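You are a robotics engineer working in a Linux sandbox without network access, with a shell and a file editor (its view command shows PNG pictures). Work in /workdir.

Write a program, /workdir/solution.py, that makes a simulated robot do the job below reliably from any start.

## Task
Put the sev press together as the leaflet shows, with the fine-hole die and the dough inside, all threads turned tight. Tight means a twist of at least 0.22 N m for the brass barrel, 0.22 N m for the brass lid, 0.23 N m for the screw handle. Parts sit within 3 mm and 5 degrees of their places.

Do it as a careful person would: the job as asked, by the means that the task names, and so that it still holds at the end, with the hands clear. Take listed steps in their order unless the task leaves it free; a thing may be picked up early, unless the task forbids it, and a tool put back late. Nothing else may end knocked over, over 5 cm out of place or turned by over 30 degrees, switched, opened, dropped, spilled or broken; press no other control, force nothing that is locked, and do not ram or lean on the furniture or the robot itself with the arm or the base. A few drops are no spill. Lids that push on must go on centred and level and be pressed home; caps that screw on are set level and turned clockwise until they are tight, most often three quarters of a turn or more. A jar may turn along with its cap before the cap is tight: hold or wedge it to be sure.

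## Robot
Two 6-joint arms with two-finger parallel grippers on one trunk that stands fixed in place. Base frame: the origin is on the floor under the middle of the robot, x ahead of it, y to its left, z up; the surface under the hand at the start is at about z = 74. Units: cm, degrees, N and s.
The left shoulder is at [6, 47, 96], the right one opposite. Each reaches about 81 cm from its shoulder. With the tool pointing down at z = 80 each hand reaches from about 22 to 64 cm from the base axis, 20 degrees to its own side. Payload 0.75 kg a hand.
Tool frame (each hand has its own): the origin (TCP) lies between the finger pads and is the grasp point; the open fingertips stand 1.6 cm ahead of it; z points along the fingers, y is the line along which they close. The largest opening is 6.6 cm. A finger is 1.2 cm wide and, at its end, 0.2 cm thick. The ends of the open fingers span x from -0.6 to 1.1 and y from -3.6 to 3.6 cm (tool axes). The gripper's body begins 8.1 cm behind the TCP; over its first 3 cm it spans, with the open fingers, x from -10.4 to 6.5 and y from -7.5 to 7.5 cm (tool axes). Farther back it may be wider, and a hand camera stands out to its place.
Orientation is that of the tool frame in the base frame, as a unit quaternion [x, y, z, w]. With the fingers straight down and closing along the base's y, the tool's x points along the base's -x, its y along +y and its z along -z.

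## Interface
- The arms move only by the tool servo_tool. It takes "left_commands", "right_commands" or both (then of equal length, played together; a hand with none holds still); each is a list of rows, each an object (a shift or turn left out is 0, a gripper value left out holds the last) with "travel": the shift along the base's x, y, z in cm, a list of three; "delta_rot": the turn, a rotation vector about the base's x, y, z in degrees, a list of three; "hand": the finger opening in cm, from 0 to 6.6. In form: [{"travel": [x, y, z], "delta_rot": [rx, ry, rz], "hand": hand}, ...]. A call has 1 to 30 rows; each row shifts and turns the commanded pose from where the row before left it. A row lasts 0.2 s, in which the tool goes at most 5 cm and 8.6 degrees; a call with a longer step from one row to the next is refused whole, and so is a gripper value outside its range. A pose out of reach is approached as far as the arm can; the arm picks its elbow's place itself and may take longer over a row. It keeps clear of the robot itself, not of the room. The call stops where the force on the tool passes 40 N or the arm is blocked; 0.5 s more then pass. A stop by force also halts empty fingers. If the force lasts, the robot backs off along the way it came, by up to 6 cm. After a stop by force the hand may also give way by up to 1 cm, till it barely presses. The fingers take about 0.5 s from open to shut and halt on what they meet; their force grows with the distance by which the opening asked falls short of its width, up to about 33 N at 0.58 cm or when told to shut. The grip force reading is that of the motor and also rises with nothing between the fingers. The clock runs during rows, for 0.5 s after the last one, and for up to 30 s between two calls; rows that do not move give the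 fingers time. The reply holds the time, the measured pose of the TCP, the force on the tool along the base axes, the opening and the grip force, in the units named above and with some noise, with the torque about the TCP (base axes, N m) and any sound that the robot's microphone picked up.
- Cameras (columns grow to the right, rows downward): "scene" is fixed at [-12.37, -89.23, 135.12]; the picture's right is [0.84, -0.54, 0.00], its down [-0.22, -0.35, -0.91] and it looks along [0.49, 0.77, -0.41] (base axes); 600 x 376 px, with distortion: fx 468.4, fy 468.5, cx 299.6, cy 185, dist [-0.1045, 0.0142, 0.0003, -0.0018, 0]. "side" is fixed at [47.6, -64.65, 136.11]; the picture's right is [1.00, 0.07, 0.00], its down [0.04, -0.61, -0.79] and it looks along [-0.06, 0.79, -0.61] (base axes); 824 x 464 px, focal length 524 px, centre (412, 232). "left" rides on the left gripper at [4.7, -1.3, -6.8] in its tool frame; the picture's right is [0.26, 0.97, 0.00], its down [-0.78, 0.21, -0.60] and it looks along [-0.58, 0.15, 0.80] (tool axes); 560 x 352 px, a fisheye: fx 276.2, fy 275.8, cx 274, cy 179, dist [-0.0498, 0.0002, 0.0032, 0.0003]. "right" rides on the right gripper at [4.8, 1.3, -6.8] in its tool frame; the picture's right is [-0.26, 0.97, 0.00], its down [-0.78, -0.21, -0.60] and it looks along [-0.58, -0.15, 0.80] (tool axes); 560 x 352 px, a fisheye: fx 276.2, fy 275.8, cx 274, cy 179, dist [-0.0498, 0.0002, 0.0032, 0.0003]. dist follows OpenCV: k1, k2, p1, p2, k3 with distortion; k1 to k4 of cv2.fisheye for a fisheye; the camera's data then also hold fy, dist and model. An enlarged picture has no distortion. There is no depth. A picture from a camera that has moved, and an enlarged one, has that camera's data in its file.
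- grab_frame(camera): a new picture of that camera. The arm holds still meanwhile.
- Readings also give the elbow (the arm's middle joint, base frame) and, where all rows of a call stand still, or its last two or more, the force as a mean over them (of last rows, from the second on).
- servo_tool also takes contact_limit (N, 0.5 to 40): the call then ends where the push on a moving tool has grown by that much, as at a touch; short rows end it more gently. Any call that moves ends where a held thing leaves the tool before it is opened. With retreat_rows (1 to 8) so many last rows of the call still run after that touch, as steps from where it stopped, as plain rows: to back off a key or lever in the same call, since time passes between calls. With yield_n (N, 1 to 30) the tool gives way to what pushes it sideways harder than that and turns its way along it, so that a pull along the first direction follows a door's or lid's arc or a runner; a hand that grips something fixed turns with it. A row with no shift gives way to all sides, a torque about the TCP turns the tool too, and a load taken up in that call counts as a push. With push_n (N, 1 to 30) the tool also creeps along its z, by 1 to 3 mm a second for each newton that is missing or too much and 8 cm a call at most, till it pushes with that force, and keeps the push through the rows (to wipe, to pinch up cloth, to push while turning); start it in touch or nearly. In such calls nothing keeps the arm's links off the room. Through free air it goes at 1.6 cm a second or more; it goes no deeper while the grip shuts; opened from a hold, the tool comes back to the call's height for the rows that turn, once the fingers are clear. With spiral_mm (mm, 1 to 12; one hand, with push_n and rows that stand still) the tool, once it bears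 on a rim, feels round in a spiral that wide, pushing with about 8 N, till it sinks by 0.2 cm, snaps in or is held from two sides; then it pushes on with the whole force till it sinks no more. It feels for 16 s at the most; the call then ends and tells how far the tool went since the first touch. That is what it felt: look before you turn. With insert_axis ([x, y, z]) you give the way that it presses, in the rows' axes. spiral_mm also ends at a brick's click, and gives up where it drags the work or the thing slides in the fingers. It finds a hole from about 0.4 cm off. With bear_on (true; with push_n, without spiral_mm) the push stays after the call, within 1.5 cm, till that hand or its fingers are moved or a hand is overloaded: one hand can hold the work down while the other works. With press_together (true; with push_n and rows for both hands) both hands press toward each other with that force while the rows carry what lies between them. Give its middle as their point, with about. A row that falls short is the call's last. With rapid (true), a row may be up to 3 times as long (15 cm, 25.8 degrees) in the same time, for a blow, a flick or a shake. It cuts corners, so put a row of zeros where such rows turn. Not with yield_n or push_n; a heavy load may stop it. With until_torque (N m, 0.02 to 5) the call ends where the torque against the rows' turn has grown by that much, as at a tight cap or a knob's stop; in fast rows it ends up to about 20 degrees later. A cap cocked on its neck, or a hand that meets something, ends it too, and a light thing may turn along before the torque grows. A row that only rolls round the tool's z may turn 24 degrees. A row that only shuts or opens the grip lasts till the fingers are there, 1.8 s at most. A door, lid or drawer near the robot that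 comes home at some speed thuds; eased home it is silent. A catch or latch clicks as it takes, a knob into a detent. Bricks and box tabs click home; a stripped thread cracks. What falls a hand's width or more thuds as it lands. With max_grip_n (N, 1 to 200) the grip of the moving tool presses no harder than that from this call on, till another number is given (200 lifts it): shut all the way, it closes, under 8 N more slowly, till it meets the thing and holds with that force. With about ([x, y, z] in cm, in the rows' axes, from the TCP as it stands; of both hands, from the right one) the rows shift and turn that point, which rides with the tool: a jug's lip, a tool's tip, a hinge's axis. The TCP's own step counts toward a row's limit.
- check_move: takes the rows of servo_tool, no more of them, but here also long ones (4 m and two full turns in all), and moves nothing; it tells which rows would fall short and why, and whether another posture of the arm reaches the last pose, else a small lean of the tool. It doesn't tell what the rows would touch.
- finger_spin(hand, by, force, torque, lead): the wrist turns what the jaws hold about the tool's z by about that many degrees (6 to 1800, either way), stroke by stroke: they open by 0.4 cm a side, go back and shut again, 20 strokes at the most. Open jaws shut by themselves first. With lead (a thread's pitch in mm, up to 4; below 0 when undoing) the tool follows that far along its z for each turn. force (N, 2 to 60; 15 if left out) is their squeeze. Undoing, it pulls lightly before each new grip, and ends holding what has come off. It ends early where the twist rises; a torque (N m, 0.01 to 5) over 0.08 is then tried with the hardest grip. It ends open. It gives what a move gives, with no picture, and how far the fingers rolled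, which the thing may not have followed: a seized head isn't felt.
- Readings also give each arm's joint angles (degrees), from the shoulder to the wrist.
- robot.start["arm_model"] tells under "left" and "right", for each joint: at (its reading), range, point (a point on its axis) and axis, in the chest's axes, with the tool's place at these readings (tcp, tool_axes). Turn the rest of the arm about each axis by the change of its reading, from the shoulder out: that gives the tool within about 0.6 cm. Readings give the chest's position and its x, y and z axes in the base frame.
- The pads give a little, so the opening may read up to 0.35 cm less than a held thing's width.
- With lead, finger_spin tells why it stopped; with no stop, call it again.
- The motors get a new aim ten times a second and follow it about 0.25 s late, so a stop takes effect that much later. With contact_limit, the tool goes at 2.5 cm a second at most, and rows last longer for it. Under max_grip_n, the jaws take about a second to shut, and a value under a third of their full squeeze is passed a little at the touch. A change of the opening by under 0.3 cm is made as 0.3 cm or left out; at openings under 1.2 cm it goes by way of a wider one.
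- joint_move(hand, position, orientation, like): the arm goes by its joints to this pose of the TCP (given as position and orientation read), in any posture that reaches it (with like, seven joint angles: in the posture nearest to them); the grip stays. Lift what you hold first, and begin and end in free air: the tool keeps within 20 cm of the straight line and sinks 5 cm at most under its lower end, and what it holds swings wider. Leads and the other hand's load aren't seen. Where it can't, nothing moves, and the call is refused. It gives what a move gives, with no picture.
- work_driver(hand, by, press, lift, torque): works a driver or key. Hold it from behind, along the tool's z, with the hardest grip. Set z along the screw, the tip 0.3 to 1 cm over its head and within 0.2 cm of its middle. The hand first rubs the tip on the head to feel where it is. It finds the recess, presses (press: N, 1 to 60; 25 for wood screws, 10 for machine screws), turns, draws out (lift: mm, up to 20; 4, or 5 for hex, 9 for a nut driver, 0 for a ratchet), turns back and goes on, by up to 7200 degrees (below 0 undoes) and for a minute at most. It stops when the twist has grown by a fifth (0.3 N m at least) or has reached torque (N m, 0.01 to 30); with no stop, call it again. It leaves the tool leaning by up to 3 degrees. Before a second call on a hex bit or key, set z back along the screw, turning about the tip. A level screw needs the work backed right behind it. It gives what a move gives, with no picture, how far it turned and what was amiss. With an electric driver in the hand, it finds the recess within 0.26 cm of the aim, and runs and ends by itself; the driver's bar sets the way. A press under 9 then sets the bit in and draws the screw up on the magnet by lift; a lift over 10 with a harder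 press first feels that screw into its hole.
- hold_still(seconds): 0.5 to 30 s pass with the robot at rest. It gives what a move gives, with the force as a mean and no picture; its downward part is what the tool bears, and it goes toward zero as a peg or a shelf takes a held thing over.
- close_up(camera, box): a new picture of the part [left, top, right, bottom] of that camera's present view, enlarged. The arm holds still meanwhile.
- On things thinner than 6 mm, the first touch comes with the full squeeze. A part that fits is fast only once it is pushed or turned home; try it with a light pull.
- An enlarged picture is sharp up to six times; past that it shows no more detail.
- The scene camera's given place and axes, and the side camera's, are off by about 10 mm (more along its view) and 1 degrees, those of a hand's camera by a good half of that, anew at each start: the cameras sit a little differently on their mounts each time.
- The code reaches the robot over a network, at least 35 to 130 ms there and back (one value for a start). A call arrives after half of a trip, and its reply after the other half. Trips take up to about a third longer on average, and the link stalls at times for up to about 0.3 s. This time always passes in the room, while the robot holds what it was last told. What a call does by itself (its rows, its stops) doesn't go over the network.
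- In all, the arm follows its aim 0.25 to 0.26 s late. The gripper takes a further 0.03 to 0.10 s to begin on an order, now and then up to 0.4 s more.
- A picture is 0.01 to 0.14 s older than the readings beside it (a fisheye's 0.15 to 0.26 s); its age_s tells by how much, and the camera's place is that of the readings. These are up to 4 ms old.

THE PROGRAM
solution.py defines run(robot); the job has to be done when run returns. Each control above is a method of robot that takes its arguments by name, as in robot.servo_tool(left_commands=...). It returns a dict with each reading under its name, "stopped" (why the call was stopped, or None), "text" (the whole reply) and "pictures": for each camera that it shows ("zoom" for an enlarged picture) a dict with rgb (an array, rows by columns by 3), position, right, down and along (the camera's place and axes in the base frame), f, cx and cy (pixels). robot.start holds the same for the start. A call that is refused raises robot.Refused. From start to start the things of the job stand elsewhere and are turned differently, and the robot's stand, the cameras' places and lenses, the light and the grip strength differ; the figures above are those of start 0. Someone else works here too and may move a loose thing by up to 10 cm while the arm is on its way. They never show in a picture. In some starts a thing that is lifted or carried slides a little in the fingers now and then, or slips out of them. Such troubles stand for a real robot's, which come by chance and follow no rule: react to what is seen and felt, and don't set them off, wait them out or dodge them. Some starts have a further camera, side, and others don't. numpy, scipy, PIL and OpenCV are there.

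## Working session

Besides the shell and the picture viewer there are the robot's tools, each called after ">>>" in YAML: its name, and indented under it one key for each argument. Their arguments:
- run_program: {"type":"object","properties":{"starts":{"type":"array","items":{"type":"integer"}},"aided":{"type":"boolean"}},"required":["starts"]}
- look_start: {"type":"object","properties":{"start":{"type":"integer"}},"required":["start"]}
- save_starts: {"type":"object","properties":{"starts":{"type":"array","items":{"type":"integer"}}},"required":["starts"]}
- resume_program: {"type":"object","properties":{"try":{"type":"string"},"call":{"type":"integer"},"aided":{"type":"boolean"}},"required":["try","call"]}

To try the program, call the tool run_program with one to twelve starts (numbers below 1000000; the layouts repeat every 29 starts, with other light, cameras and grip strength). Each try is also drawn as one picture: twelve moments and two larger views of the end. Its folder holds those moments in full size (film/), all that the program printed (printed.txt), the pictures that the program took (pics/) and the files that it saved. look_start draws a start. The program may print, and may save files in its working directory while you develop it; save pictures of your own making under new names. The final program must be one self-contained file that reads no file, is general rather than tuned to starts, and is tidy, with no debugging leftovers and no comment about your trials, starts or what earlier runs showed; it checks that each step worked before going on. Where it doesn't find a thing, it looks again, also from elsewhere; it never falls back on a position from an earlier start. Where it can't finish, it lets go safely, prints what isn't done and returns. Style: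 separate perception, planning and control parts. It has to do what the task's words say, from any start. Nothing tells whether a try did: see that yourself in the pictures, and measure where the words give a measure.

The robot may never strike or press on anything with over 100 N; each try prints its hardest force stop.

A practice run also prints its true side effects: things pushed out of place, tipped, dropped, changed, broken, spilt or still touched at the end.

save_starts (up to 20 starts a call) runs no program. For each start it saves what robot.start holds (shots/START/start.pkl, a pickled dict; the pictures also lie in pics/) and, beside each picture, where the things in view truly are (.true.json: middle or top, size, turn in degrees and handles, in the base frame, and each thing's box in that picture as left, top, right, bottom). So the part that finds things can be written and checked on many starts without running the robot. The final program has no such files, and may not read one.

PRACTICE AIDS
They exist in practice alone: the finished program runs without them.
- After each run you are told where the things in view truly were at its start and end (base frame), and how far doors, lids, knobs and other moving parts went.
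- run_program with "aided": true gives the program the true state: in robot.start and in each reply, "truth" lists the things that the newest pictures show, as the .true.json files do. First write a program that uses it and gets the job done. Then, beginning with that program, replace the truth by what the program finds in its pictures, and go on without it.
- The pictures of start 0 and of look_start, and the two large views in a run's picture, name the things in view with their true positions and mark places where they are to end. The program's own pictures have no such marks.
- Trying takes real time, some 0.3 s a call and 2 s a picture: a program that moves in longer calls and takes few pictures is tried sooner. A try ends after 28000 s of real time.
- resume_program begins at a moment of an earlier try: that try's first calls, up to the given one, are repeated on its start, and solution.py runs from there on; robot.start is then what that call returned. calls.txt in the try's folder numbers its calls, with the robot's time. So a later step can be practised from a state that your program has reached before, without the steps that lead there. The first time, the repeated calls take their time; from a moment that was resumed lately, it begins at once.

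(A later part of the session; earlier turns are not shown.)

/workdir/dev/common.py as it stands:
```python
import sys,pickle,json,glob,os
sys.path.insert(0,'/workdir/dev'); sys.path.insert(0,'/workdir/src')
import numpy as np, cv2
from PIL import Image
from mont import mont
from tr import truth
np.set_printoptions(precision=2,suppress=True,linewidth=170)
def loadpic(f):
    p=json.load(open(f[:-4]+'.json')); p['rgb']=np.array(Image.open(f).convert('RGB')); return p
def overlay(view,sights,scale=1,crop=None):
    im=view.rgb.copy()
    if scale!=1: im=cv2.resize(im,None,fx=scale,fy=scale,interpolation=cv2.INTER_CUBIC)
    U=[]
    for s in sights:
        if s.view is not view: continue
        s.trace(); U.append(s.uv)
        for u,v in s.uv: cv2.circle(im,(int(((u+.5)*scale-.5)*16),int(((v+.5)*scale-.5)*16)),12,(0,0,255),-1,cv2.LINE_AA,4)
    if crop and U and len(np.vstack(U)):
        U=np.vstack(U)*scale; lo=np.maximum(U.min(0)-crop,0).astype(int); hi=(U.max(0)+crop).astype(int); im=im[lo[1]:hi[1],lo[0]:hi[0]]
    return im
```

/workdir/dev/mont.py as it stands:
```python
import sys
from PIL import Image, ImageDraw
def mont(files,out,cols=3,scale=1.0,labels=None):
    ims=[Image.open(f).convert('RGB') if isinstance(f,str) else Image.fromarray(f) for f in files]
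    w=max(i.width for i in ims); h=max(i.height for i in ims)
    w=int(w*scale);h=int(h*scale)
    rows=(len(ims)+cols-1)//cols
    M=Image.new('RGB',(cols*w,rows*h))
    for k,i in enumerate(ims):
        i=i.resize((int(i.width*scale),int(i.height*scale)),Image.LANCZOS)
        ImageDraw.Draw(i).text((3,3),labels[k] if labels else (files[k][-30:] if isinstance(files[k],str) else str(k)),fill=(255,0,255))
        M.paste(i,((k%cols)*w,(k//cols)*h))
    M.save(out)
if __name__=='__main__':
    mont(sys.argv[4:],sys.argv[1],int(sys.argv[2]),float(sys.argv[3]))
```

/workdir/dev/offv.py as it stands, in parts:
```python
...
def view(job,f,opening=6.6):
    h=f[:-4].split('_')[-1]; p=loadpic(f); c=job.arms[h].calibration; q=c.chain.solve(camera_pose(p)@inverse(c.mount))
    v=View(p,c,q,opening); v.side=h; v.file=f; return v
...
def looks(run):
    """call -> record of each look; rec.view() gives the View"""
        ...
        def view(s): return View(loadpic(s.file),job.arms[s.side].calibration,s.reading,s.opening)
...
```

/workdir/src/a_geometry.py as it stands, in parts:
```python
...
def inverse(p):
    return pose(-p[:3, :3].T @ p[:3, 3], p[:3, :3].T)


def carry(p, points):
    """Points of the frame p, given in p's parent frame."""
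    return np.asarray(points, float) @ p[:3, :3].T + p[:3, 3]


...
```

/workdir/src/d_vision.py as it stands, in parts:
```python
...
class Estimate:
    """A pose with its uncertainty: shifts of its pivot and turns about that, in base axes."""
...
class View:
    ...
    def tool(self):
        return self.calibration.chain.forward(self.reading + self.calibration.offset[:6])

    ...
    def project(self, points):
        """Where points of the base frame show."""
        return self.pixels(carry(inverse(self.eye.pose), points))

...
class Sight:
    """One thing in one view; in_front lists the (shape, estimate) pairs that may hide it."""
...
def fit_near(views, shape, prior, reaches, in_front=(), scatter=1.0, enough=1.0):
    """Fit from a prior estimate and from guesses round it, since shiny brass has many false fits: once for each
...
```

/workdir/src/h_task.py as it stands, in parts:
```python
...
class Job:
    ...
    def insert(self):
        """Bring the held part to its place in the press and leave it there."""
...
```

>>> run_program:
  starts: [3,13,15,16,20,21,26,27]
  aided: true

```text
start 3: the program ran to its end; ended at 1473 s after 844 calls; force stops 0; side effects: none; picture: runs/039_start3/film.png
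truly, at the start (base frame, cm): press stand middle [48.5, 8.0, 77.2], turned -90.0 degrees; catch dish middle [47.2, 36.9, 76.3], turned -93.0 degrees; brass yoke middle [65.0, 40.0, 76.0], turned -154.0 degrees; fine-hole die middle [42.4, 23.1, 75.7], turned 66.0 degrees; dough roll middle [34.6, -23.6, 77.8], turned -24.0 degrees; brass piston middle [47.0, -12.0, 76.7], turned -90.0 degrees; brass barrel middle [31.7, -2.4, 77.0], turned 172.0 degrees; brass lid middle [46.3, -21.5, 77.0], turned -90.0 degrees; screw handle middle [36.2, 7.7, 75.2], turned -18.0 degrees; barrel board middle [47.5, -17.0, 76.1], turned -90.0 degrees; star die middle [35.5, 30.0, 75.7], turned -93.0 degrees; die board middle [47.5, 33.4, 74.5], turned -93.0 degrees
truly, at the end (base frame, cm): press stand middle [48.4, 8.1, 77.2], turned -90.0 degrees; catch dish middle [48.5, 7.9, 76.5], turned -16.0 degrees; brass yoke middle [48.5, 8.1, 79.6], turned -90.0 degrees; fine-hole die middle [48.5, 8.1, 81.0], turned -92.0 degrees; dough roll middle [48.3, 8.2, 83.3], turned -149.0 degrees; brass piston middle [48.4, 8.1, 87.8], turned -9.0 degrees; brass barrel middle [48.5, 8.1, 83.9], turned -28.0 degrees; brass lid middle [48.5, 8.1, 89.2], turned -150.0 degrees; screw handle middle [48.5, 8.1, 93.6], turned 115.0 degrees; napkin middle [45.6, -52.9, 75.5], its own corners [[48.2, -50.4, 74.0], [52.6, -56.4, 75.9], [47.0, -66.0, 74.1], [34.5, -43.9, 74.1]], 38% lying open; star die middle [35.5, 30.0, 75.7], turned -93.0 degrees; die board middle [47.5, 33.4, 74.5], turned -93.0 degrees
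352 Trying again: the right arm was stopped on its way.
527 Trying again: the press is not where it was.
562 Trying again: the right arm was stopped on its way.
844 The press is put together.

start 13: the program ran to its end; ended at 1678 s after 945 calls; force stops 0; side effects: none; picture: runs/039_start13/film.png
truly, at the start (base frame, cm): press stand middle [47.7, -1.3, 77.2], turned -89.0 degrees; catch dish middle [47.7, 26.0, 76.3], turned -89.0 degrees; brass yoke middle [60.9, 32.2, 76.2], turned -103.0 degrees; fine-hole die middle [31.9, 26.7, 75.4], turned 28.0 degrees; dough roll middle [59.3, -12.3, 76.8], turned 67.0 degrees; brass piston middle [47.0, -22.0, 76.7], turned -90.0 degrees; brass barrel middle [58.7, -21.2, 78.0], turned -113.0 degrees; brass lid middle [46.3, -31.5, 77.0], turned -90.0 degrees; screw handle middle [45.5, -40.8, 75.2], turned 16.0 degrees; star die middle [36.6, 18.3, 75.7], turned -89.0 degrees; barrel board middle [47.5, -27.0, 76.1], turned -90.0 degrees; die board middle [48.3, 22.5, 74.5], turned -89.0 degrees
truly, at the end (base frame, cm): press stand middle [47.7, -1.3, 77.2], turned -89.0 degrees; catch dish middle [47.7, -1.4, 76.5], turned 179.0 degrees; brass yoke middle [47.7, -1.2, 79.6], turned -90.0 degrees; fine-hole die middle [47.7, -1.2, 81.0], turned -140.0 degrees; dough roll middle [47.7, -1.3, 83.3], turned 113.0 degrees; brass piston middle [47.7, -1.2, 87.8], turned -81.0 degrees; brass barrel middle [47.7, -1.2, 83.9], turned -141.0 degrees; brass lid middle [47.7, -1.2, 89.2], turned 121.0 degrees; screw handle middle [47.7, -1.2, 93.6], turned 166.0 degrees; napkin middle [45.7, -62.9, 75.5], its own corners [[48.2, -60.4, 74.0], [52.6, -66.4, 75.9], [47.0, -76.0, 74.1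], [34.5, -53.9, 74.1]], 38% lying open; barrel board middle [47.5, -27.0, 76.1], turned -90.0 degrees; star die middle [36.6, 18.3, 75.7], turned -89.0 degrees; die board middle [48.3, 22.5, 74.5], turned -89.0 degrees
48 Trying again: the dish is not where it was.
118 Trying again: the left arm was stopped on its way.
945 The press is put together.

start 15: the program ran to its end; ended at 1289 s after 721 calls; force stops 0; side effects: none; picture: runs/039_start15/film.png
truly, at the start (base frame, cm): press stand middle [50.2, 14.3, 77.2], turned -89.0 degrees; catch dish middle [47.2, 41.9, 76.3], turned -83.0 degrees; brass yoke middle [64.1, 47.9, 75.9], turned -48.0 degrees; fine-hole die middle [60.8, 31.5, 75.7], turned -33.0 degrees; dough roll middle [55.2, 3.0, 76.7], turned 154.0 degrees; brass piston middle [46.5, -7.3, 76.7], turned -87.0 degrees; brass barrel middle [34.8, 9.1, 77.0], turned -179.0 degrees; brass lid middle [46.2, -16.8, 77.0], turned -87.0 degrees; screw handle middle [33.9, -19.5, 75.5], turned -162.0 degrees; star die middle [36.9, 33.1, 75.7], turned -83.0 degrees; die board middle [48.1, 38.5, 74.5], turned -83.0 degrees; barrel board middle [47.2, -12.3, 76.1], turned -87.0 degrees
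truly, at the end (base frame, cm): press stand middle [50.2, 14.3, 77.2], turned -89.0 degrees; catch dish middle [50.3, 14.3, 76.5], turned -14.0 degrees; brass yoke middle [50.2, 14.4, 79.6], turned -90.0 degrees; fine-hole die middle [50.2, 14.4, 81.0], turned -41.0 degrees; dough roll middle [50.1, 14.6, 83.3], turned 76.0 degrees; brass piston middle [50.3, 14.4, 87.8], turned -99.0 degrees; brass barrel middle [50.2, 14.4, 83.9], turned -125.0 degrees; brass lid middle [50.2, 14.4, 89.2], turned -52.0 degrees; screw handle middle [50.2, 14.4, 93.6], turned 109.0 degrees; napkin middle [45.6, -47.9, 75.5], its own corners [[48.2, -45.4, 74.0], [52.6, -51.4, 75.9], [47.0, -61.0, 74.1], [34.5, -38.9, 74.1]], 38% lying open; star die middle [36.9, 33.1, 75.7], turned -83.0 degrees; die board middle [48.1, 38.5, 74.5], turned -83.0 degrees
721 The press is put together.

start 16: the program ran to its end; ended at 1205 s after 649 calls; force stops 0; side effects: none; picture: runs/039_start16/film.png
truly, at the start (base frame, cm): press stand middle [38.5, 8.0, 77.2], turned -90.0 degrees; catch dish middle [38.2, 37.2, 76.3], turned -89.0 degrees; brass yoke middle [49.8, 33.9, 76.2], turned -89.0 degrees; fine-hole die middle [22.1, 43.0, 75.3], turned -167.0 degrees; dough roll middle [51.3, 18.1, 76.8], turned -126.0 degrees; brass piston middle [37.0, -12.0, 76.7], turned -90.0 degrees; brass barrel middle [52.5, -21.6, 77.5], turned -100.0 degrees; brass lid middle [36.3, -21.5, 77.0], turned -90.0 degrees; screw handle middle [26.5, -7.7, 75.5], turned 162.0 degrees; star die middle [27.0, 29.6, 75.7], turned -89.0 degrees; die board middle [38.8, 33.8, 74.5], turned -89.0 degrees; barrel board middle [37.5, -17.0, 76.1], turned -90.0 degrees; leaflet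 middle [68.4, 11.3, 87.3], turned -92.0 degrees
truly, at the end (base frame, cm): press stand middle [38.5, 8.0, 77.2], turned -90.0 degrees; catch dish middle [38.6, 7.9, 76.5], turned 82.0 degrees; brass yoke middle [38.5, 8.0, 79.6], turned 90.0 degrees; fine-hole die middle [38.5, 8.0, 81.0], turned -81.0 degrees; dough roll middle [38.5, 8.2, 83.3], turned 85.0 degrees; brass piston middle [38.4, 7.9, 87.8], turned 33.0 degrees; brass barrel middle [38.5, 8.0, 83.9], turned -102.0 degrees; brass lid middle [38.5, 8.0, 89.2], turned 77.0 degrees; screw handle middle [38.5, 8.0, 93.6], turned -174.0 degrees; napkin middle [35.6, -52.9, 75.5], its own corners [[38.2, -50.4, 74.0], [42.6, -56.4, 75.9], [37.0, -66.0, 74.1], [24.5, -43.9, 74.1]], 38% lying open; die board middle [38.8, 33.8, 74.5], turned -89.0 degrees; star die middle [27.0, 29.6, 75.7], turned -89.0 degrees; barrel board middle [37.4, -17.0, 76.1], turned -90.0 degrees
49 Trying again: the dish is not where it was.
488 Trying again: the right arm was stopped on its way.
649 The press is put together.

start 20: the program ran to its end; ended at 1482 s after 799 calls; force stops 0; side effects: none; picture: runs/039_start20/film.png
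truly, at the start (base frame, cm): press stand middle [39.8, 14.1, 77.2], turned -99.0 degrees; catch dish middle [36.0, 42.5, 76.3], turned -89.0 degrees; brass yoke middle [50.3, 46.2, 76.2], turned 99.0 degrees; fine-hole die middle [24.6, 26.2, 75.3], turned 42.0 degrees; dough roll middle [49.6, -5.6, 77.8], turned 70.0 degrees; brass piston middle [37.0, -7.0, 76.7], turned -90.0 degrees; brass barrel middle [55.9, -16.0, 77.0], turned -114.0 degrees; brass lid middle [36.3, -16.5, 77.0], turned -90.0 degrees; screw handle middle [30.4, -3.3, 75.6], turned -145.0 degrees; barrel board middle [37.5, -12.0, 76.1], turned -90.0 degrees; star die middle [24.9, 34.7, 75.7], turned -89.0 degrees; die board middle [36.6, 39.0, 74.5], turned -89.0 degrees; leaflet middle [65.5, 13.0, 87.3], turned -90.0 degrees
truly, at the end (base frame, cm): press stand middle [39.8, 14.1, 77.2], turned -100.0 degrees; catch dish middle [39.8, 14.2, 76.5], turned -29.0 degrees; brass yoke middle [39.8, 14.1, 79.6], turned 80.0 degrees; fine-hole die middle [39.8, 14.2, 81.0], turned 86.0 degrees; dough roll middle [39.6, 14.4, 83.3], turned -120.0 degrees; brass piston middle [39.8, 14.2, 87.8], turned -81.0 degrees; brass barrel middle [39.8, 14.1, 83.9], turned -109.0 degrees; brass lid middle [39.8, 14.1, 89.2], turned 179.0 degrees; screw handle middle [39.8, 14.1, 93.6], turned 99.0 degrees; napkin middle [35.6, -47.9, 75.5], its own corners [[38.2, -45.4, 74.0], [42.6, -51.4, 75.9], [37.0, -61.0, 74.1], [24.5, -38.9, 74.1]], 38% lying open; die board middle [36.6, 39.0, 74.5], turned -89.0 degrees; star die middle [24.9, 34.7, 75.7], turned -89.0 degrees
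53 Trying again: the dish left the fingers.
289 Trying again: the dough can not be put in as it is held.
323 Trying again: the dough can not be put in as it is held.
349 Trying again: the dough is not where it was.
457 Trying again: the right arm was stopped on its way.
589 Trying again: there is no way to take the handle.
646 Trying again: the press is not where it was.
799 The press is put together.

start 21: the program ran to its end; ended at 2047 s after 1184 calls; force stops 0; side effects: none; picture: runs/039_start21/film.png
truly, at the start (base frame, cm): press stand middle [51.7, -3.1, 77.2], turned -102.0 degrees; catch dish middle [46.7, 25.6, 76.3], turned -83.0 degrees; brass yoke middle [58.5, 23.5, 76.2], turned -83.0 degrees; fine-hole die middle [39.6, 39.4, 74.7], turned -90.0 degrees; dough roll middle [54.0, -41.0, 76.8], turned 127.0 degrees; brass piston middle [47.0, -22.0, 76.7], turned -90.0 degrees; brass barrel middle [58.1, -21.4, 78.0], turned 15.0 degrees; brass lid middle [46.3, -31.5, 77.0], turned -90.0 degrees; screw handle middle [34.8, 3.3, 75.2], turned -6.0 degrees; barrel board middle [47.5, -27.0, 76.1], turned -90.0 degrees; star die middle [36.4, 16.8, 75.7], turned -83.0 degrees; die board middle [47.6, 22.2, 74.5], turned -83.0 degrees
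truly, at the end (base frame, cm): press stand middle [51.7, -2.9, 77.2], turned -102.0 degrees; catch dish middle [51.7, -3.0, 76.5], turned -18.0 degrees; brass yoke middle [51.7, -2.9, 79.6], turned -102.0 degrees; fine-hole die middle [51.7, -2.8, 81.0], turned -144.0 degrees; dough roll middle [51.8, -2.7, 83.3], turned 115.0 degrees; brass piston middle [51.7, -2.9, 87.8], turned -37.0 degrees; brass barrel middle [51.7, -2.9, 83.9], turned -1.0 degrees; brass lid middle [51.7, -2.9, 89.2], turned 85.0 degrees; screw handle middle [51.7, -2.9, 93.6], turned 159.0 degrees; napkin middle [45.6, -62.9, 75.5], its own corners [[48.2, -60.4, 74.0], [52.6, -66.4, 75.9], [47.0, -76.0, 74.1], [34.5, -53.9, 74.1]], 38% lying open; barrel board middle [47.5, -27.0, 76.1], turned -90.0 degrees; star die middle [36.3, 16.6, 75.7], turned -82.0 degrees; die board middle [47.6, 22.2, 74.5], turned -83.0 degrees
150 Trying again: the dish would not go in.
360 Trying again: the barrel could not be brought over its place.
1184 The press is put together.

start 26: the program ran to its end; ended at 3009 s after 1877 calls; force stops 0; side effects: none; picture: runs/039_start26/film.png
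truly, at the start (base frame, cm): press stand middle [56.8, 0.6, 77.2], turned -96.0 degrees; catch dish middle [51.3, 32.2, 76.3], turned -92.0 degrees; brass yoke middle [68.6, 32.6, 76.0], turned 172.0 degrees; fine-hole die middle [36.9, 43.5, 74.7], turned -120.0 degrees; dough roll middle [60.9, -34.5, 76.8], turned 176.0 degrees; brass piston middle [52.0, -17.0, 76.7], turned -90.0 degrees; brass barrel middle [37.0, -28.4, 77.0], turned -160.0 degrees; brass lid middle [51.3, -26.5, 77.0], turned -90.0 degrees; screw handle middle [42.4, -15.8, 76.2], turned -81.0 degrees; barrel board middle [52.5, -22.0, 76.1], turned -90.0 degrees; star die middle [39.8, 25.0, 75.7], turned -92.0 degrees; die board middle [51.7, 28.7, 74.5], turned -92.0 degrees; napkin middle [50.6, -57.9, 75.5], its own corners [[53.2, -55.4, 74.0], [57.6, -61.4, 75.9], [52.0, -71.0, 74.1], [39.5, -48.9, 74.1]], 38% lying open
truly, at the end (base frame, cm): press stand middle [56.8, 0.6, 77.2], turned -96.0 degrees; catch dish middle [56.8, 0.7, 76.5], turned -41.0 degrees; brass yoke middle [56.8, 0.7, 79.6], turned 84.0 degrees; fine-hole die middle [56.9, 0.6, 81.0], turned -33.0 degrees; dough roll middle [56.8, 0.5, 83.3], turned 175.0 degrees; brass piston middle [56.8, 0.7, 87.8], turned -142.0 degrees; brass barrel middle [56.8, 0.7, 83.9], turned -119.0 degrees; brass lid middle [56.8, 0.7, 89.2], turned -146.0 degrees; screw handle middle [56.8, 0.7, 93.6], turned 111.0 degrees; star die middle [39.8, 25.0, 75.7], turned -92.0 degrees; napkin middle [50.6, -57.9, 75.5], its own corners [[53.2, -55.4, 74.0], [57.6, -61.4, 75.9], [52.0, -71.0, 74.1], [39.5, -48.9, 74.1]], 38% lying open; die board middle [51.7, 28.7, 74.5], turned -92.0 degrees
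630 Trying again: the dough could not be brought over its place.
662 Trying again: the dough can not be put in as it is held.
1096 Trying again: the press is not where it was.
1147 Trying again: the press is not where it was.
1192 Trying again: the press is not where it was.
1217 Trying again: the handle is not where it was.
1257 Trying again: the press is not where it was.
1302 Trying again: the press is not where it was.
1766 Trying again: the handle is not in the fingers.
1877 The press is put together.

start 27: the program ran to its end; ended at 1560 s after 832 calls; force stops 0; side effects: none; picture: runs/039_start27/film.png
truly, at the start (base frame, cm): press stand middle [44.0, -2.2, 77.2], turned -91.0 degrees; catch dish middle [42.1, 27.1, 76.3], turned -93.0 degrees; brass yoke middle [59.4, 31.1, 75.9], turned -73.0 degrees; fine-hole die middle [30.9, 4.7, 74.7], turned -16.0 degrees; dough roll middle [50.2, -20.7, 77.8], turned 69.0 degrees; brass piston middle [42.0, -22.1, 76.7], turned -91.0 degrees; brass barrel middle [57.5, -38.2, 77.0], turned -69.0 degrees; brass lid middle [41.0, -31.6, 77.0], turned -91.0 degrees; screw handle middle [31.7, -13.6, 75.2], turned 110.0 degrees; barrel board middle [42.3, -27.1, 76.1], turned -91.0 degrees; star die middle [30.4, 20.3, 75.7], turned -93.0 degrees; die board middle [42.4, 23.6, 74.5], turned -93.0 degrees; leaflet middle [70.6, -2.6, 87.3], turned -91.0 degrees; napkin middle [40.6, -62.9, 75.5], its own corners [[43.2, -60.4, 74.0], [47.6, -66.4, 75.9], [42.0, -76.0, 74.1], [29.5, -53.9, 74.1]], 38% lying open
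truly, at the end (base frame, cm): press stand middle [44.0, -2.2, 77.2], turned -92.0 degrees; catch dish middle [44.0, -2.3, 76.5], turned 133.0 degrees; brass yoke middle [44.0, -2.1, 79.6], turned -92.0 degrees; fine-hole die middle [44.0, -2.1, 81.0], turned -34.0 degrees; dough roll middle [44.0, -2.1, 83.3], turned 176.0 degrees; brass piston middle [43.9, -2.2, 87.8], turned 150.0 degrees; brass barrel middle [44.0, -2.1, 83.9], turned -165.0 degrees; brass lid middle [44.0, -2.1, 89.2], turned 73.0 degrees; screw handle middle [44.0, -2.1, 93.6], turned -176.0 degrees; napkin middle [40.6, -62.9, 75.5], its own corners [[43.2, -60.4, 74.0], [47.6, -66.4, 75.9], [42.0, -76.0, 74.1], [29.5, -53.9, 74.1]], 38% lying open; barrel board middle [42.3, -27.2, 76.1], turned -91.0 degrees; star die middle [30.4, 20.3, 75.7], turned -93.0 degrees; die board middle [42.4, 23.6, 74.5], turned -93.0 degrees
832 The press is put together.
```

```bash
cd /workdir; grep -h FOUND runs/039*/log.txt; for r in 3 13 16 20; do echo == $r; grep -B4 "stopped on its way" runs/039_start$r/log.txt | cut -c1-260; done
```

```text
FOUND dis:0.53/0.3/0 yok:0.62/0.4/0 die:0.66/0.5/1 bar:0.56/0.3/-0 dou:0.75/0.2/0 pis:0.66/0.2/0 lid:0.58/0.3/0 han:0.62/0.5/-0
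FOUND dis:0.59/0.4/0 yok:0.64/0.5/0 die:0.67/0.2/0 bar:0.57/0.3/0 dou:0.88/0.2/-1 pis:0.70/0.4/0 lid:0.68/0.5/0 han:0.62/0.7/0
FOUND dis:0.55/0.1/0 yok:0.60/0.2/0 die:0.69/0.3/2 bar:0.63/0.2/1 dou:0.79/0.1/0 pis:0.69/0.1/0 lid:0.71/0.2/0 han:0.69/0.3/-4
FOUND dis:0.58/0.3/0 yok:0.65/0.3/0 die:0.69/0.2/0 bar:0.48/0.2/-1 dou:0.73/0.1/0 pis:0.73/0.1/0 lid:0.74/0.2/0 han:0.68/0.2/-0
FOUND dis:0.56/0.2/0 yok:0.61/0.2/0 die:0.66/0.2/5 bar:0.56/0.0/-2 dou:0.76/0.2/0 pis:0.62/0.1/0 lid:0.63/0.2/0 han:0.56/0.1/-0
FOUND dis:0.54/0.3/0 yok:0.54/0.4/0 die:0.75/0.6/3 bar:0.45/0.4/-1 dou:0.88/0.3/0 pis:0.71/0.2/0 lid:0.68/0.3/0 han:0.56/0.2/-1
FOUND dis:0.57/0.1/0 yok:0.62/0.2/-1 die:0.64/0.2/4 bar:0.65/0.2/2 dou:0.68/0.1/0 pis:0.69/0.1/0 lid:0.68/0.2/0 han:0.58/0.2/-1 leaflet:MISSING
FOUND dis:0.60/0.1/0 yok:0.61/0.2/-1 die:0.63/0.1/0 barrel:MISSING dou:0.78/0.2/0 pis:0.67/0.0/0 lid:0.69/0.1/0 han:0.59/0.1/-1
== 3
348 at grip miss=[ 0.03  0.   -0.06]
349 gripped opening=2.91 width=2.94
351 held score=0.62 lid at [ -2.33 -29.6    5.47] tilt 1.4 | err [-0.03 -0.    0.07] truetilt 1 inhand [0.05 0.05 0.11] [0.37 0.98 0.5 ]
   TEXT 352 ['stopped in row 4 (right hand): the held thing left the tool; the commanded pose is now the measured one']
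352 PRINT Trying again: the right arm was stopped on its way.
--
558 at grip miss=[0.03 0.04 0.12]
559 gripped opening=0.90 width=0.90
561 held score=0.61 handle at [  0.64 -28.46   4.61] tilt 89.8 | err [-0.16 -0.26 -0.09] truetilt 90 yawerr -0.1 inhand [ 0.06  0.07 -0.16] [-2.21  0.23 -0.02]
   TEXT 562 ['stopped in row 6 (right hand): the held thing left the tool; the commanded pose is now the measured one']
562 PRINT Trying again: the right arm was stopped on its way.
== 13
114 at grip miss=[0.03 0.01 0.  ]
115 gripped opening=5.55 width=5.44
117 held score=0.68 yoke at [13.   33.34  4.04] tilt 1.2 | err [ 0.3  -0.16 -0.16] truetilt 1 yawerr 0.8 inhand [-0.02  0.02  0.  ] [-0.17  1.12 -0.47]
   TEXT 118 ['stopped in row 4 (left hand): the held thing left the tool; the commanded pose is now the measured one']
118 PRINT Trying again: the left arm was stopped on its way.
== 16
484 at grip miss=[-0.   -0.02  0.01]
485 gripped opening=0.90 width=0.90
487 held score=0.79 handle at [ -3.55 -26.94   4.77] tilt 90.8 | err [ 0.25 -0.14 -0.13] truetilt 91 yawerr 0.6 inhand [0.02 0.03 0.04] [-0.29  0.29 -0.07]
   TEXT 488 ['heard: thud', 'stopped in row 5 (right hand): the held thing left the tool; the commanded pose is now the measured one']
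488 PRINT Trying again: the right arm was stopped on its way.
== 20
453 at grip miss=[-0.01 -0.05  0.08]
454 gripped opening=2.96 width=2.94
456 held score=0.63 lid at [ -3.83 -30.87   5.7 ] tilt 1.1 | err [-0.23 -0.07 -0.  ] truetilt 1 inhand [-0.    0.02 -0.12] [ 0.4   0.57 -0.65]
   TEXT 457 ['stopped in row 5 (right hand): the held thing left the tool; the commanded pose is now the measured one']
457 PRINT Trying again: the right arm was stopped on its way.
```

```bash
cd /workdir && python dev/sl.py 039_start3 handle | cut -c1-300 | head -9; python dev/sl.py 039_start20 dough | cut -c1-330; python dev/sl.py 039_start20 handle | cut -c1-300 | head -14;  python dev/sl.py 039_start21 dish | cut -c1-700;  python dev/sl.py 039_start21 barrel | cut -c1-330 | head -7
```

```text
CK handle call 502 t 898.9
502 move side=right tilt=54 hop=False cost=2.59 506c0.60 e[0. -0.29 -0.09] t91/90 510c0.54 e[-0.17 -0.36 -0.15] t90/90 g0.87 518h0.67 524h0.75 p0.01 e[0.01 -0.26 0.02] t0/0 527h0.75 p0.02 e[-0.01 -0.24 0.02] t0/1
527 PRINT Trying again: the press is not where it was. 530h0.76 533h0.67 put-0.18
548 move side=right tilt=66 hop=False cost=3.15 552c0.61 e[-0.08 -0.27 -0.08] t90/90 554c0.61 e[-0.07 -0.25 -0.08] t90/90 g0.90 561h0.61 !2 ['stopped in row 6 (right hand): the held thing left the t
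562 PRINT Trying again: the right arm was stopped on its way.
580 search what=handle point=[ 50.21 -16.16] found=['handle']
580 move side=right tilt=78 hop=False cost=3.99 583c0.58 e[-0.09 -0.22 0.05] t90/90 586c0.57 e[-0.1 -0.33 0.03] t90/90 g0.90 596h0.70 600h0.81 p0.57 e[-0. -0.09 -0.04] t1/1 603h0.78 p0.47 e[0.02 -0.09 0.02] t0/1 606h0.78 p0.42 e[-0.01 -0.09 -0.05] t1/1 low-0.02
614 insp (0.73, 0.74) off[0. 0. 0.] lean0.00 e[0.08 -0.06 -0.05] t0/0

CK dough call 276 t 504.3
276 move side=right tilt=36 hop=False cost=2.09 280c0.87 e[-0.22 -0.05 -0.1] t0/0 284c0.65 e[-0.13 0.03 -0.07] t0/0 g3.90 289h0.43
289 PRINT Trying again: the dough can not be put in as it is held. 292h0.48 294h0.58 put-0.18
313 move side=right tilt=48 hop=False cost=2.23 317c0.71 e[-0.36 -0.06 -0.01] t0/0 319c0.67 e[-0.33 -0.07 -0.03] t0/0 g3.88 323h0.45
323 PRINT Trying again: the dough can not be put in as it is held. 326h0.52 330h0.47 put-0.20
345 move side=right tilt=-45 hop=False cost=3.36 349c0.16 e[0.07 -7.62 -0.01] t0/0
349 PRINT Trying again: the dough is not where it was.
367 search what=dough point=[ 43.6  -16.41] found=['dough']
367 move side=left tilt=36 hop=False cost=1.74 372c0.77 e[-0.08 -0.07 -0.03] t0/0 375c0.68 e[-0.12 -0.12 -0.04] t0/0 g3.78 381h0.39 387h0.55 p0.62 e[0.19 0.28 -0.14] t4/10 390h0.58 p0.60 e[0.01 0.34 -0.16] t5/14 393h0.62 p0.66 e[0.03 0.28 -0.12] t2/10 low5.32
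406 insp (49, 42, 49) off[0. 0. 0.] lean0.00 e[0.2 -0.31 -0.] t0/0

CK handle call 589 t 1062.2
589 PRINT Trying again: there is no way to take the handle.
606 search what=handle point=[32.37 -6.86] found=['handle']
606 move side=right tilt=-114 hop=True cost=7.93 609c0.63 e[-0.07 0.04 0.08] t97/97 611c0.57 e[-0.04 -0.06 0.23] t98/97 g0.90 616h0.37 618h0.42 put0.04
624 move side=right tilt=54 hop=False cost=2.54 628c0.74 e[-0.2 0.17 -0.] t90/90 631c0.71 e[-0.25 0.17 0.03] t90/90 g0.90 636h0.71 643h0.80 p0.18 e[0.17 -0.04 0.11] t0/1 646h0.79 p0.20 e[0.14 -0.08 0.09] t0/1
646 PRINT Trying again: the press is not where it was. 649h0.79 653h0.73 put0.04
669 move side=right tilt=66 hop=False cost=3.03 673c0.66 e[-0.23 0.07 -0.04] t90/90 675c0.65 e[-0.24 0.09 -0.05] t90/90 g0.90 680h0.71 686h0.78 p0.41 e[0.1 -0.12 0.13] t0/1 688h0.80 p0.58 e[0.06 -0.08 0.19] t0/0 690h0.79 p0.60 e[0.13 -0.09 0.23] t0/1 low0.60 wig0.17
700 insp (0.8, 0.81) off[0. 0. 0.] lean0.00 e[0.01 0.01 -0.05] t0/0
700 S l0 300+10.00: (0.65 dz-0.05) g2.28 189 111 slip1(0.71)
717 S l0 220+-0.00: (0.71 dz-0.02) g2.30 189 31 slip2(0.68)
733 S l0 300+30.00: (0.70 dz-0.04) g2.30 189 111 slip1(0.68)
747 S l0 240+-0.00: (0.70 dz-0.) g2.30 189 51 slip1(0.71)
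761 S l0 300+30.00: (0.68 dz-0.04) g2.30 188 112 slip-0(0.74)

CK dish call 44 t 72.1
44 move side=left tilt=0 hop=False cost=1.05 48c0.67 e[-0.14 0.12 0.01] t0/0 50c0.63 e[-0.15 0.12 0.01] t0/0 g0.30 55h0.52 62h0.53 p0.82 e[-0.26 0.04 -0.04] t2/1 67h0.60 p0.41 e[-0.07 -0.16 0.12] t1/1 71h0.61 p0.36 e[-0.3 -0.02 0.11] t0/1 low0.47 wig0.24 wig0.24 90h0.57 p0.45 e[-0.34 -0.03 0.12] t2/2 97h0.60 p0.42 e[-0.24 -0.07 0.15] t1/2 low0.46 wig0.32 wig0.29 106h0.56 p0.42 e[-0.28 -0.05 0.28] t1/2 109h0.58 p0.40 e[-0.36 0.03 0.31] t1/3 low0.61 wig0.49 wig0.48 125h0.56 p0.43 e[-0.46 -0.03 0.26] t1/3 128h0.56 p0.46 e[-0.35 0.02 0.35] t1/3 low0.52 wig0.49 wig0.45 150h0.54 p0.47 e[-0.33 0.12 0.39] t1/4
150 PRINT Trying again: the dish would not go in. 153h0.51 156h0.58 put0.51
171 move side=left tilt=0 hop=False cost=1.04 175c0.63 e[0.17 0.12 0.01] t0/0 178c0.62 e[0.15 0.09 0.] t0/0 g0.30 189h0.56 196h0.56 p0.64 e[0.06 0.3 -0.17] t1/1 199h0.56 p0.93 e[0.1 0.28 -0.] t0/1 204h0.55 p0.92 e[0.06 0.23 -0.01] t0/1 low-0.06
218 insp (0.66, 0.67) off[0. 0. 0.] lean0.00 e[-0. 0.1 0.05] t0/0

CK barrel call 289 t 439.6
289 move side=right tilt=-90 hop=False cost=10.81 294c0.58 e[-0.05 -0.07 -0.1] t94/94 297c0.54 e[-0.09 -0.07 -0.06] t94/94 g5.55 303h0.61 309h0.52 p0.00 e[-0.01 -0.2 -0.22] t1/1 312h0.52 p0.33 e[-0.47 0.63 -0.12] t0/1 314h0.55 p0.48 e[0.05 1.07 -0.25] t0/1 low1.29 wig1.25 wig1.19 !0 ['stops so far: 1', 'stopped in row 1 (right h
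360 PRINT Trying again: the barrel could not be brought over its place. !1 ['stops so far: 5'] !reach 363h0.52 !4 ['stops so far: 5'] !5 ['stops so far: 5'] 366h0.58 !7 ['stops so far: 5'] !8 ['stops so far: 5'] put-0.03 !9 ['stops so far: 5'] !0 ['stops so far: 5'] !1 ['stops so far: 5'] !2 ['stops so far: 5'] !3 ['stops so far
380 move side=right tilt=24 hop=False cost=1.08 !1 ['stops so far: 5'] !2 ['stops so far: 5'] 383c0.64 e[-0.08 0.14 -0.09] t0/0 !4 ['stops so far: 5'] !5 ['stops so far: 5'] 386c0.56 e[-0.05 0.14 -0.12] t0/0 !7 ['stops so far: 5'] !8 ['stops so far: 5'] !9 ['stops so far: 5'] g5.55 !0 ['stops so far: 5'] 391h0.61 !2 ['stops so f
418 insp (0.44, 0.51) off[-0.44 -0.14 0.34] lean11.17 e[-0.01 0.01 -0.] t0/0 !9 ['stops so far: 5']
420 insp (0.44, 0.46) off[0. 0. 0.] lean0.00 e[-0.01 0. -0.] t0/0
```

```bash
cd /workdir && python dev/sl.py 039_start26 dough | cut -c1-330; python dev/sl.py 039_start26 handle | cut -c1-260 | head -32; python dev/sl.py 039_start26 handle | cut -c1-200 | tail -16
```

```text
CK dough call 610 t 915.8
610 move side=right tilt=36 hop=False cost=2.36 613c0.84 e[0.39 0.1 -0.04] t0/0 616c0.81 e[0.42 0.09 -0.03] t0/0 g3.59 620h0.41 630h0.64 p0.71 e[-0.03 0.21 -0.31] t3/0
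630 PRINT Trying again: the dough could not be brought over its place. 633h0.65 635h0.56 put-0.19
650 move side=right tilt=48 hop=False cost=3.26 654c0.79 e[0.13 -0.1 -0.17] t0/0 657c0.75 e[0.14 -0.14 -0.16] t0/0 g3.54 662h0.50
662 PRINT Trying again: the dough can not be put in as it is held. 665h0.47 667h0.50 put0.09
684 move side=right tilt=-45 hop=False cost=3.62 688c0.60 e[0.19 0.09 -0.07] t0/0 692c0.59 e[0.05 -0.07 -0.12] t0/0 g3.83 697h0.45 705h0.49 p0.45 e[0.32 0.34 -0.02] t1/1 708h0.50 p0.64 e[0.05 0.34 0.04] t0/0 713h0.56 p0.66 e[-0.2 0.34 0.02] t1/0 low5.17
733 insp (32, 21, 32) off[0. 0. 0.] lean0.00 e[0. 0.21 -0.] t0/0

CK handle call 1076 t 1694.7
1076 move side=right tilt=54 hop=False cost=2.92 1079c0.64 e[0.22 -0.05 -0.16] t92/92 1082c0.65 e[0.12 -0.02 -0.08] t92/92 g0.89 1088h0.74 1093h0.78 p0.09 e[-0.05 0.06 -0.05] t1/1 1096h0.78 p0.10 e[-0.08 0.07 -0.02] t0/1
1096 PRINT Trying again: the press is not where it was. 1099h0.78 1102h0.77 put-0.04
1120 move side=right tilt=66 hop=False cost=3.07 1124c0.62 e[0.2 -0.18 0.01] t90/90 1126c0.62 e[0.21 -0.22 -0.03] t90/90 g0.89 1137h0.68 1143h0.79 p0.00 e[-0.21 -0.13 0.02] t0/0 1147h0.78 p0.07 e[-0.23 -0.09 -0.03] t0/1
1147 PRINT Trying again: the press is not where it was. 1150h0.78 1153h0.68 put-0.19
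1169 move side=right tilt=78 hop=False cost=3.74 1173c0.65 e[0.19 -0.18 -0.03] t90/90 1176c0.64 e[0.2 -0.21 -0.04] t90/90 g0.89 1183h0.69 1188h0.79 p0.00 e[-0.15 -0.18 0.] t0/1 1192h0.78 p0.00 e[-0.12 -0.18 -0.05] t0/1
1192 PRINT Trying again: the press is not where it was. 1195h0.79 1198h0.68 put-0.05
1213 move side=right tilt=90 hop=False cost=4.61 1217c0.09 e[-5.46 6.03 -0.13] t90/90
1217 PRINT Trying again: the handle is not where it was.
1235 search what=handle point=[ 52.92 -15.9 ] found=['handle']
1235 move side=right tilt=66 hop=False cost=4.60 1238c0.55 e[0.07 -0.15 0.13] t91/90 1242c0.57 e[0.07 -0.15 0.1] t91/90 g0.89 1248h0.69 1254h0.75 p0.00 e[-0.14 -0.07 -0.] t1/1 1257h0.75 p0.00 e[-0.08 -0.09 0.] t0/1
1257 PRINT Trying again: the press is not where it was. 1260h0.75 1263h0.80 put0.15
1278 move side=right tilt=54 hop=False cost=4.51 1282c0.68 e[0.17 -0.13 -0.11] t90/90 1287c0.67 e[0.14 -0.12 -0.05] t91/90 g0.89 1294h0.78 1299h0.79 p0.09 e[-0.09 -0.11 -0.07] t1/1 1302h0.80 p0.27 e[-0.02 -0.08 -0.12] t0/1
1302 PRINT Trying again: the press is not where it was. 1305h0.80 1308h0.78 put-0.01
1324 move side=right tilt=-54 hop=False cost=4.42 1328c0.53 e[0.11 -0.11 -0.09] t90/90 1330c0.51 e[0.13 -0.16 -0.11] t89/90 g0.89 1335h0.62 1341h0.82 p0.60 e[0.09 0.02 -0.01] t1/1 1350h0.85 p0.63 e[0.05 0.05 -0.02] t1/2 1353h0.87 p0.61 e[-0.06 0.04 0.02] t1/3 
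1387 insp (0.72, 0.74) off[0. 0. 0.] lean0.00 e[-0.01 0.03 -0.05] t0/0
1387 S l-48 20+-10.00: (0.67 dz-0.05) g2.27 20 slip0(0.61)
1402 S r-48 60+20.00: (0.63 dz0.04) g2.27 56* slip-0(0.71)
1416 S r-72 30+10.00: (0.73 dz0.01) g2.27 30 slip1(0.79)
1428 S l-48 80+10.00: (0.50 dz-0.01) g2.27 61* 18 slip2(0.65)
1448 S l-60 20+-0.00: (0.59 dz-0.05) g2.30 19 slip0(0.57)
1459 S r-48 60+20.00: (0.62 dz0.04) g2.27 53 6 slip-1(0.64)
1473 S r-48 30+-10.00: (0.65 dz0.01) g2.27 29 slip-0(0.63)
1488 S l-48 70+10.00: (0.55 dz-0.01) g2.27 48* 21 slip1(0.69)
1502 S l-72 30+-0.00: (0.51 dz-0.05) g2.30 30 slip-2(0.56)
1516 S r-48 60+10.00: (0.62 dz0.03) g2.27 53 6 slip2(0.68)
1536 S r-48 20+-10.00: (0.69 dz0.) g2.27 20 slip-1(0.64)
1546 S l-48 80+10.00: (0.51 dz-0.01) g2.27 79 slip3(0.65)
1563 S l-48 20+-10.00: (0.65 dz-0.05) g2.27 20 slip0(0.64)
1574 S r-48 60+20.00: (0.64 dz0.04) g2.27 59 slip0(0.64)
1588 S r-48 30+-10.00: (0.66 dz0.) g2.27 30 slip-0(0.64)
1706 S l-48 70+10.00: (0.53 dz-0.01) g2.27 54 15 slip1(0.64)
1720 S l-48 30+-10.00: (0.66 dz-0.05) g2.27 30 slip-0(0.63)
1731 S r-48 60+10.00: (0.63 dz0.03) g2.27 58* slip1(0.68)
1743 S r-60 30+-0.00: (0.64 dz0.) g2.30 29 slip1(0.61)
1754 S l-48 80+-0.00: (0.58 dz-0.01) g0.00
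1766 PRINT Trying again: the handle is not in the fingers.
1776 S l-48 70+10.00: (0.63 dz-0.01) g2.27 51* 19 slip1(0.67)
1792 S l-60 20+-0.00: (0.57 dz-0.05) g2.30 20 slip-0(0.57)
1803 S r-48 60+20.00: (0.63 dz0.04) g2.27 53 6 slip-1(0.64)
1819 S r-48 30+-10.00: (0.66 dz0.) g2.27 30 slip-0(0.65)
1831 S l-48 70+10.00: (0.57 dz-0.01) g2.27 48* 22 slip7(0.65)
1845 S l-60 30+-0.00: (0.62 dz-0.05) g2.30 21* 7 slip18(0.57)
1858 S l-60 20+-0.00: (0.57 dz-0.05) g2.30 16* slip14(0.58)
1872 tight turns=4.02 stops=3
1875 insp (0.66, 0.68) off[0. 0. 0.] lean0.00 e[0.01 -0.09 -0.05] t0/0
1877 PRINT The press is put together.
```

```bash
cd /workdir && python dev/mont.py /tmp/m.jpg 3 0.45 runs/039_start3/ov0524_press* runs/039_start20/ov0643_press* runs/039_start26/ov1143_press* runs/039_start21/ov0067_press* runs/039_start21/ov0309_press* runs/039_start21/ov0314_press* runs/039_start20/ov0284_check* runs/039_start20/ov0390_press* runs/039_start26/ov0630_press*; grep -A45 "CK barrel" runs/039_start21/log.txt | grep -v "\['stops so far: .'\]$" | cut -c1-250 | sed -n 7,30p; grep -A6 "CK dough" runs/039_start2[06]/log.txt | grep held | cut -c1-200
```

```text
303 held score=0.61 barrel at [  6.28 -18.42   6.11] tilt 93.7 | err [-0.02 -0.12 -0.09] truetilt 95 inhand [-0.05 -0.02  0.01] [ 0.09 -0.79 -0.4 ]
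309 held score=0.52 barrel at [ 0.09 -0.1  13.78] tilt 0.6 | err [-0.01 -0.2  -0.22] truetilt 1 inhand [-0.05 -0.05 -0.  ] [-0.43 -1.03 -0.25]
309 press score=0.00 barrel at [ 0.09 -0.1  13.78] tilt 0.6 | err [-0.01 -0.2  -0.22] truetilt 1
312 held score=0.52 barrel at [ 0.03  0.01 12.12] tilt 0.2 | err [ 0.03 -0.09 -0.28] truetilt 1 inhand [-0.05 -0.04 -0.01] [-1.18 -0.91 -0.19]
312 press score=0.33 barrel at [-0.47  0.73 12.28] tilt 0.2 | err [-0.47  0.63 -0.12] truetilt 1
314 held score=0.55 barrel at [-0.18  0.1  11.55] tilt 0.1 | err [-0.58  0.6  -0.35] truetilt 1 inhand [ 0.22  0.03 -0.14] [-1.23 -0.8  -0.17]
314 press score=0.48 barrel at [ 0.45  0.57 11.65] tilt 0.1 | err [ 0.05  1.07 -0.25] truetilt 1
321 lined up  barrel at [-0.15  0.17 11.72] tilt 0.4
322 lowered height=1.29 barrel at [ 1.6  -1.35 11.69] tilt 1.9
324 wiggled height=1.25 barrel at [ 1.81 -1.67 11.64] tilt 1.7
326 wiggled height=1.19 barrel at [ 1.81 -1.78 11.59] tilt 1.6
   TEXT 330 ['stops so far: 1', 'stopped in row 1 (right hand): the arm was blocked; the commanded pose is now the measured one']
331 held score=0.44 barrel at [ 2.71 -3.02 11.69] tilt 13.7 | err [ 0.01  1.08 -0.11] truetilt 13 inhand [ 0.4   0.01 -0.23] [  4.18 -14.49  -2.28]
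331 press score=0.00 barrel at [ 2.71 -3.02 11.69] tilt 13.7 | err [ 0.01  1.08 -0.11] truetilt 13
   TEXT 334 ['stops so far: 2', 'stopped in row 1 (right hand): the arm was blocked; the commanded pose is now the measured one']
335 held score=0.43 barrel at [ 2.9  -3.28 11.21] tilt 7.5 | err [-0.1   1.02 -0.19] truetilt 11 inhand [ 0.6  -0.03 -0.16] [  0.58 -22.01  -1.16]
335 press score=0.00 barrel at [ 2.9  -3.28 11.21] tilt 7.5 | err [-0.1   1.02 -0.19] truetilt 11
   TEXT 338 ['stops so far: 3', 'stopped in row 1 (right hand): the arm was blocked; the commanded pose is now the measured one']
338 lined up  barrel at [ 2.57 -3.15 11.88] tilt 1.6
339 lowered height=0.86 barrel at [ 2.97 -3.03 11.26] tilt 1.9
341 wiggled height=0.77 barrel at [ 3.   -3.07 11.17] tilt 1.6
343 wiggled height=0.73 barrel at [ 2.96 -3.07 11.12] tilt 1.7
   TEXT 347 ['stops so far: 4', 'stopped in row 1 (right hand): the arm was blocked; the commanded pose is now the measured one']
348 held score=0.59 barrel at [ 2.85 -2.96 11.81] tilt 13.4 | err [0.05 1.24 0.11] truetilt 13 inhand [ 0.55 -0.    0.01] [  3.94 -35.8   -1.2 ]
runs/039_start20/log.txt-289 held score=0.43 dough at [  9.56 -19.72   5.89] tilt 4.4 | err [-0.14  0.08 -0.31] truetilt 0 inhand [-0.49  0.04  0.14] [ 0.97  4.08 -1.52]
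runs/039_start26/log.txt-620 held score=0.41 dough at [  4.61 -35.06   5.35] tilt 0.3 | err [ 0.41  0.14 -0.05] truetilt 0 inhand [-0.13  0.01  0.08] [ 0.14  0.03 -0.31]
```

View /tmp/m.jpg

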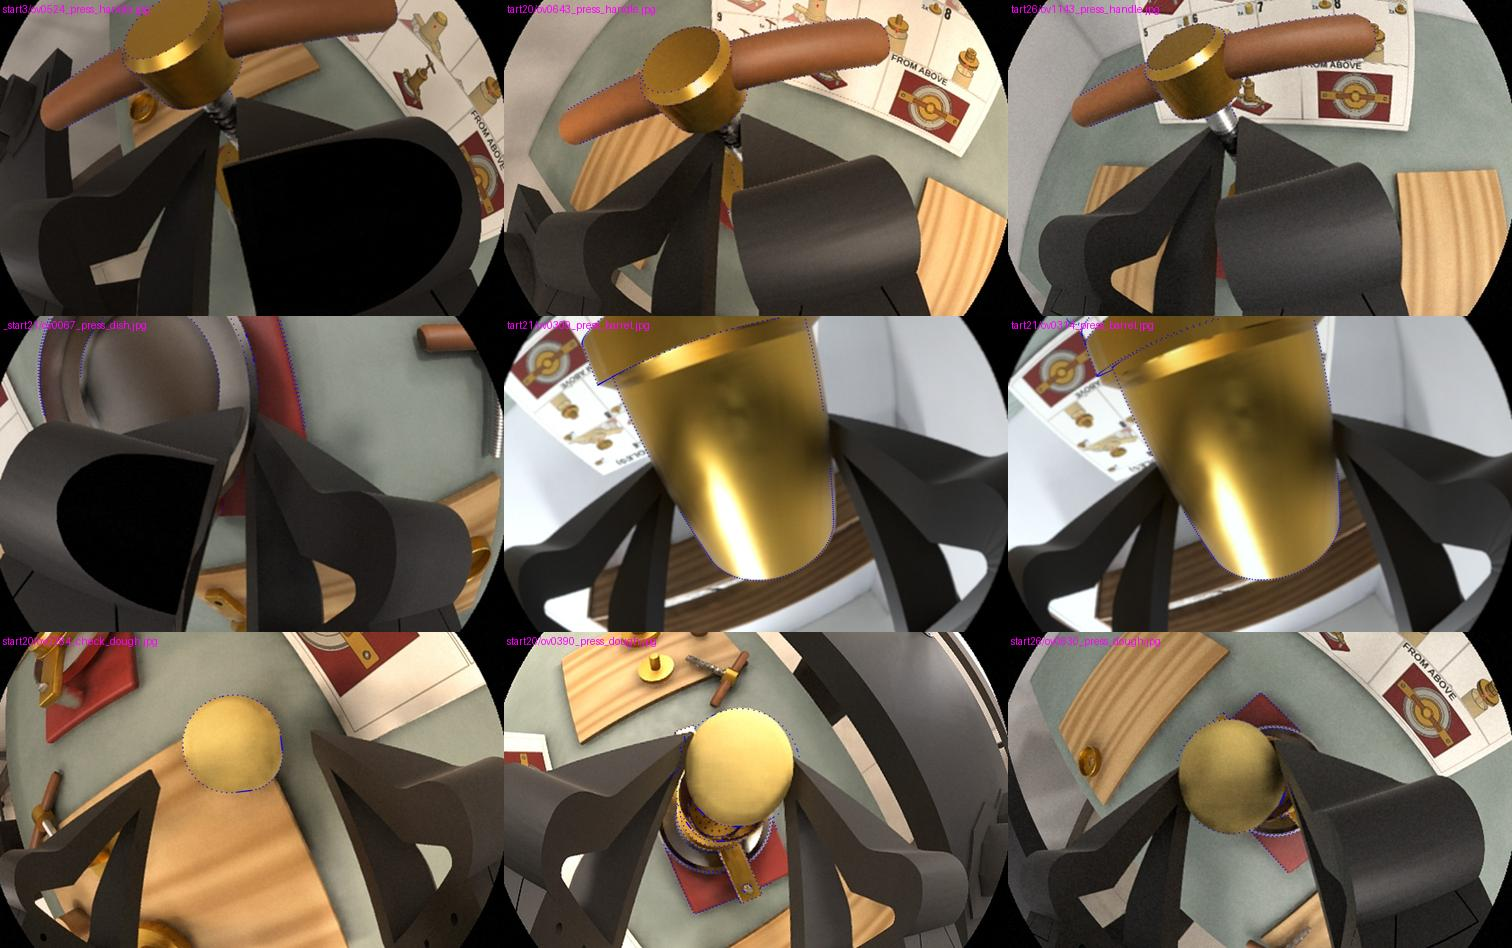

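```bash
cd /workdir && cat > dev/t3.py <<'E'
import sys,glob
sys.path.insert(0,'/workdir/dev')
from offv import *
from mont import mont
ims=[]
for run,cs in (('039_start20',(289,390)),('039_start26',(630,697,708)),('038_start8',(283,)),('038_start11',None),('037_start25',(314,))):
    L=looks(run)
    for c in cs or [[c for c in L if L[c].grasp and L[c].grasp[0]=='dough'][0]]:
        r=L[c]; v=r.view(); p=v.tool@inverse(r.grasp[2].tool)
        e,s=fit_near([v],DOUGH,Estimate(p,[.3,.3,.3,1.5,1.5,1.5],4.3*Z),(8,16)*10); print(run,c,r.grasp[2].tilt,'%.2f'%s,e.offset)
        im=overlay(v,[Sight(v,DOUGH,e)],3); u=(3*v.project(carry(e.pose,3.8*Z))).astype(int); R=300
        ims.append(cv2.resize(np.pad(im,((R,R),(R,R),(0,0)))[u[1]:u[1]+2*R,u[0]:u[0]+2*R],(380,380),interpolation=cv2.INTER_AREA))
mont(ims,'/tmp/m.jpg',4)
E
timeout 500 python dev/t3.py
```

```text
039_start20 289 36 0.57 [-0.27 -0.36  0.03 -0.12  0.06 -0.  ]
039_start20 390 36 0.51 [ 0.2  -0.1   0.14  0.07  0.05 -0.02]
039_start26 630 36 0.64 [-0.16  0.   -0.18  0.09 -0.22  0.  ]
039_start26 697 -45 0.47 [ 0.25 -0.22  0.11  0.32  0.09 -0.01]
039_start26 708 -45 0.53 [ 0.11 -0.37  0.12  0.82  0.33 -0.01]
038_start8 283 0 0.62 [ 0.12 -0.12  0.07 -0.26  0.12 -0.01]
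038_start11 346 0 0.59 [-0.19 -0.17 -0.13 -0.05 -0.78 -0.01]
037_start25 314 12 0.67 [-0.23  0.2  -0.16 -1.71 -0.65 -0.01]
```

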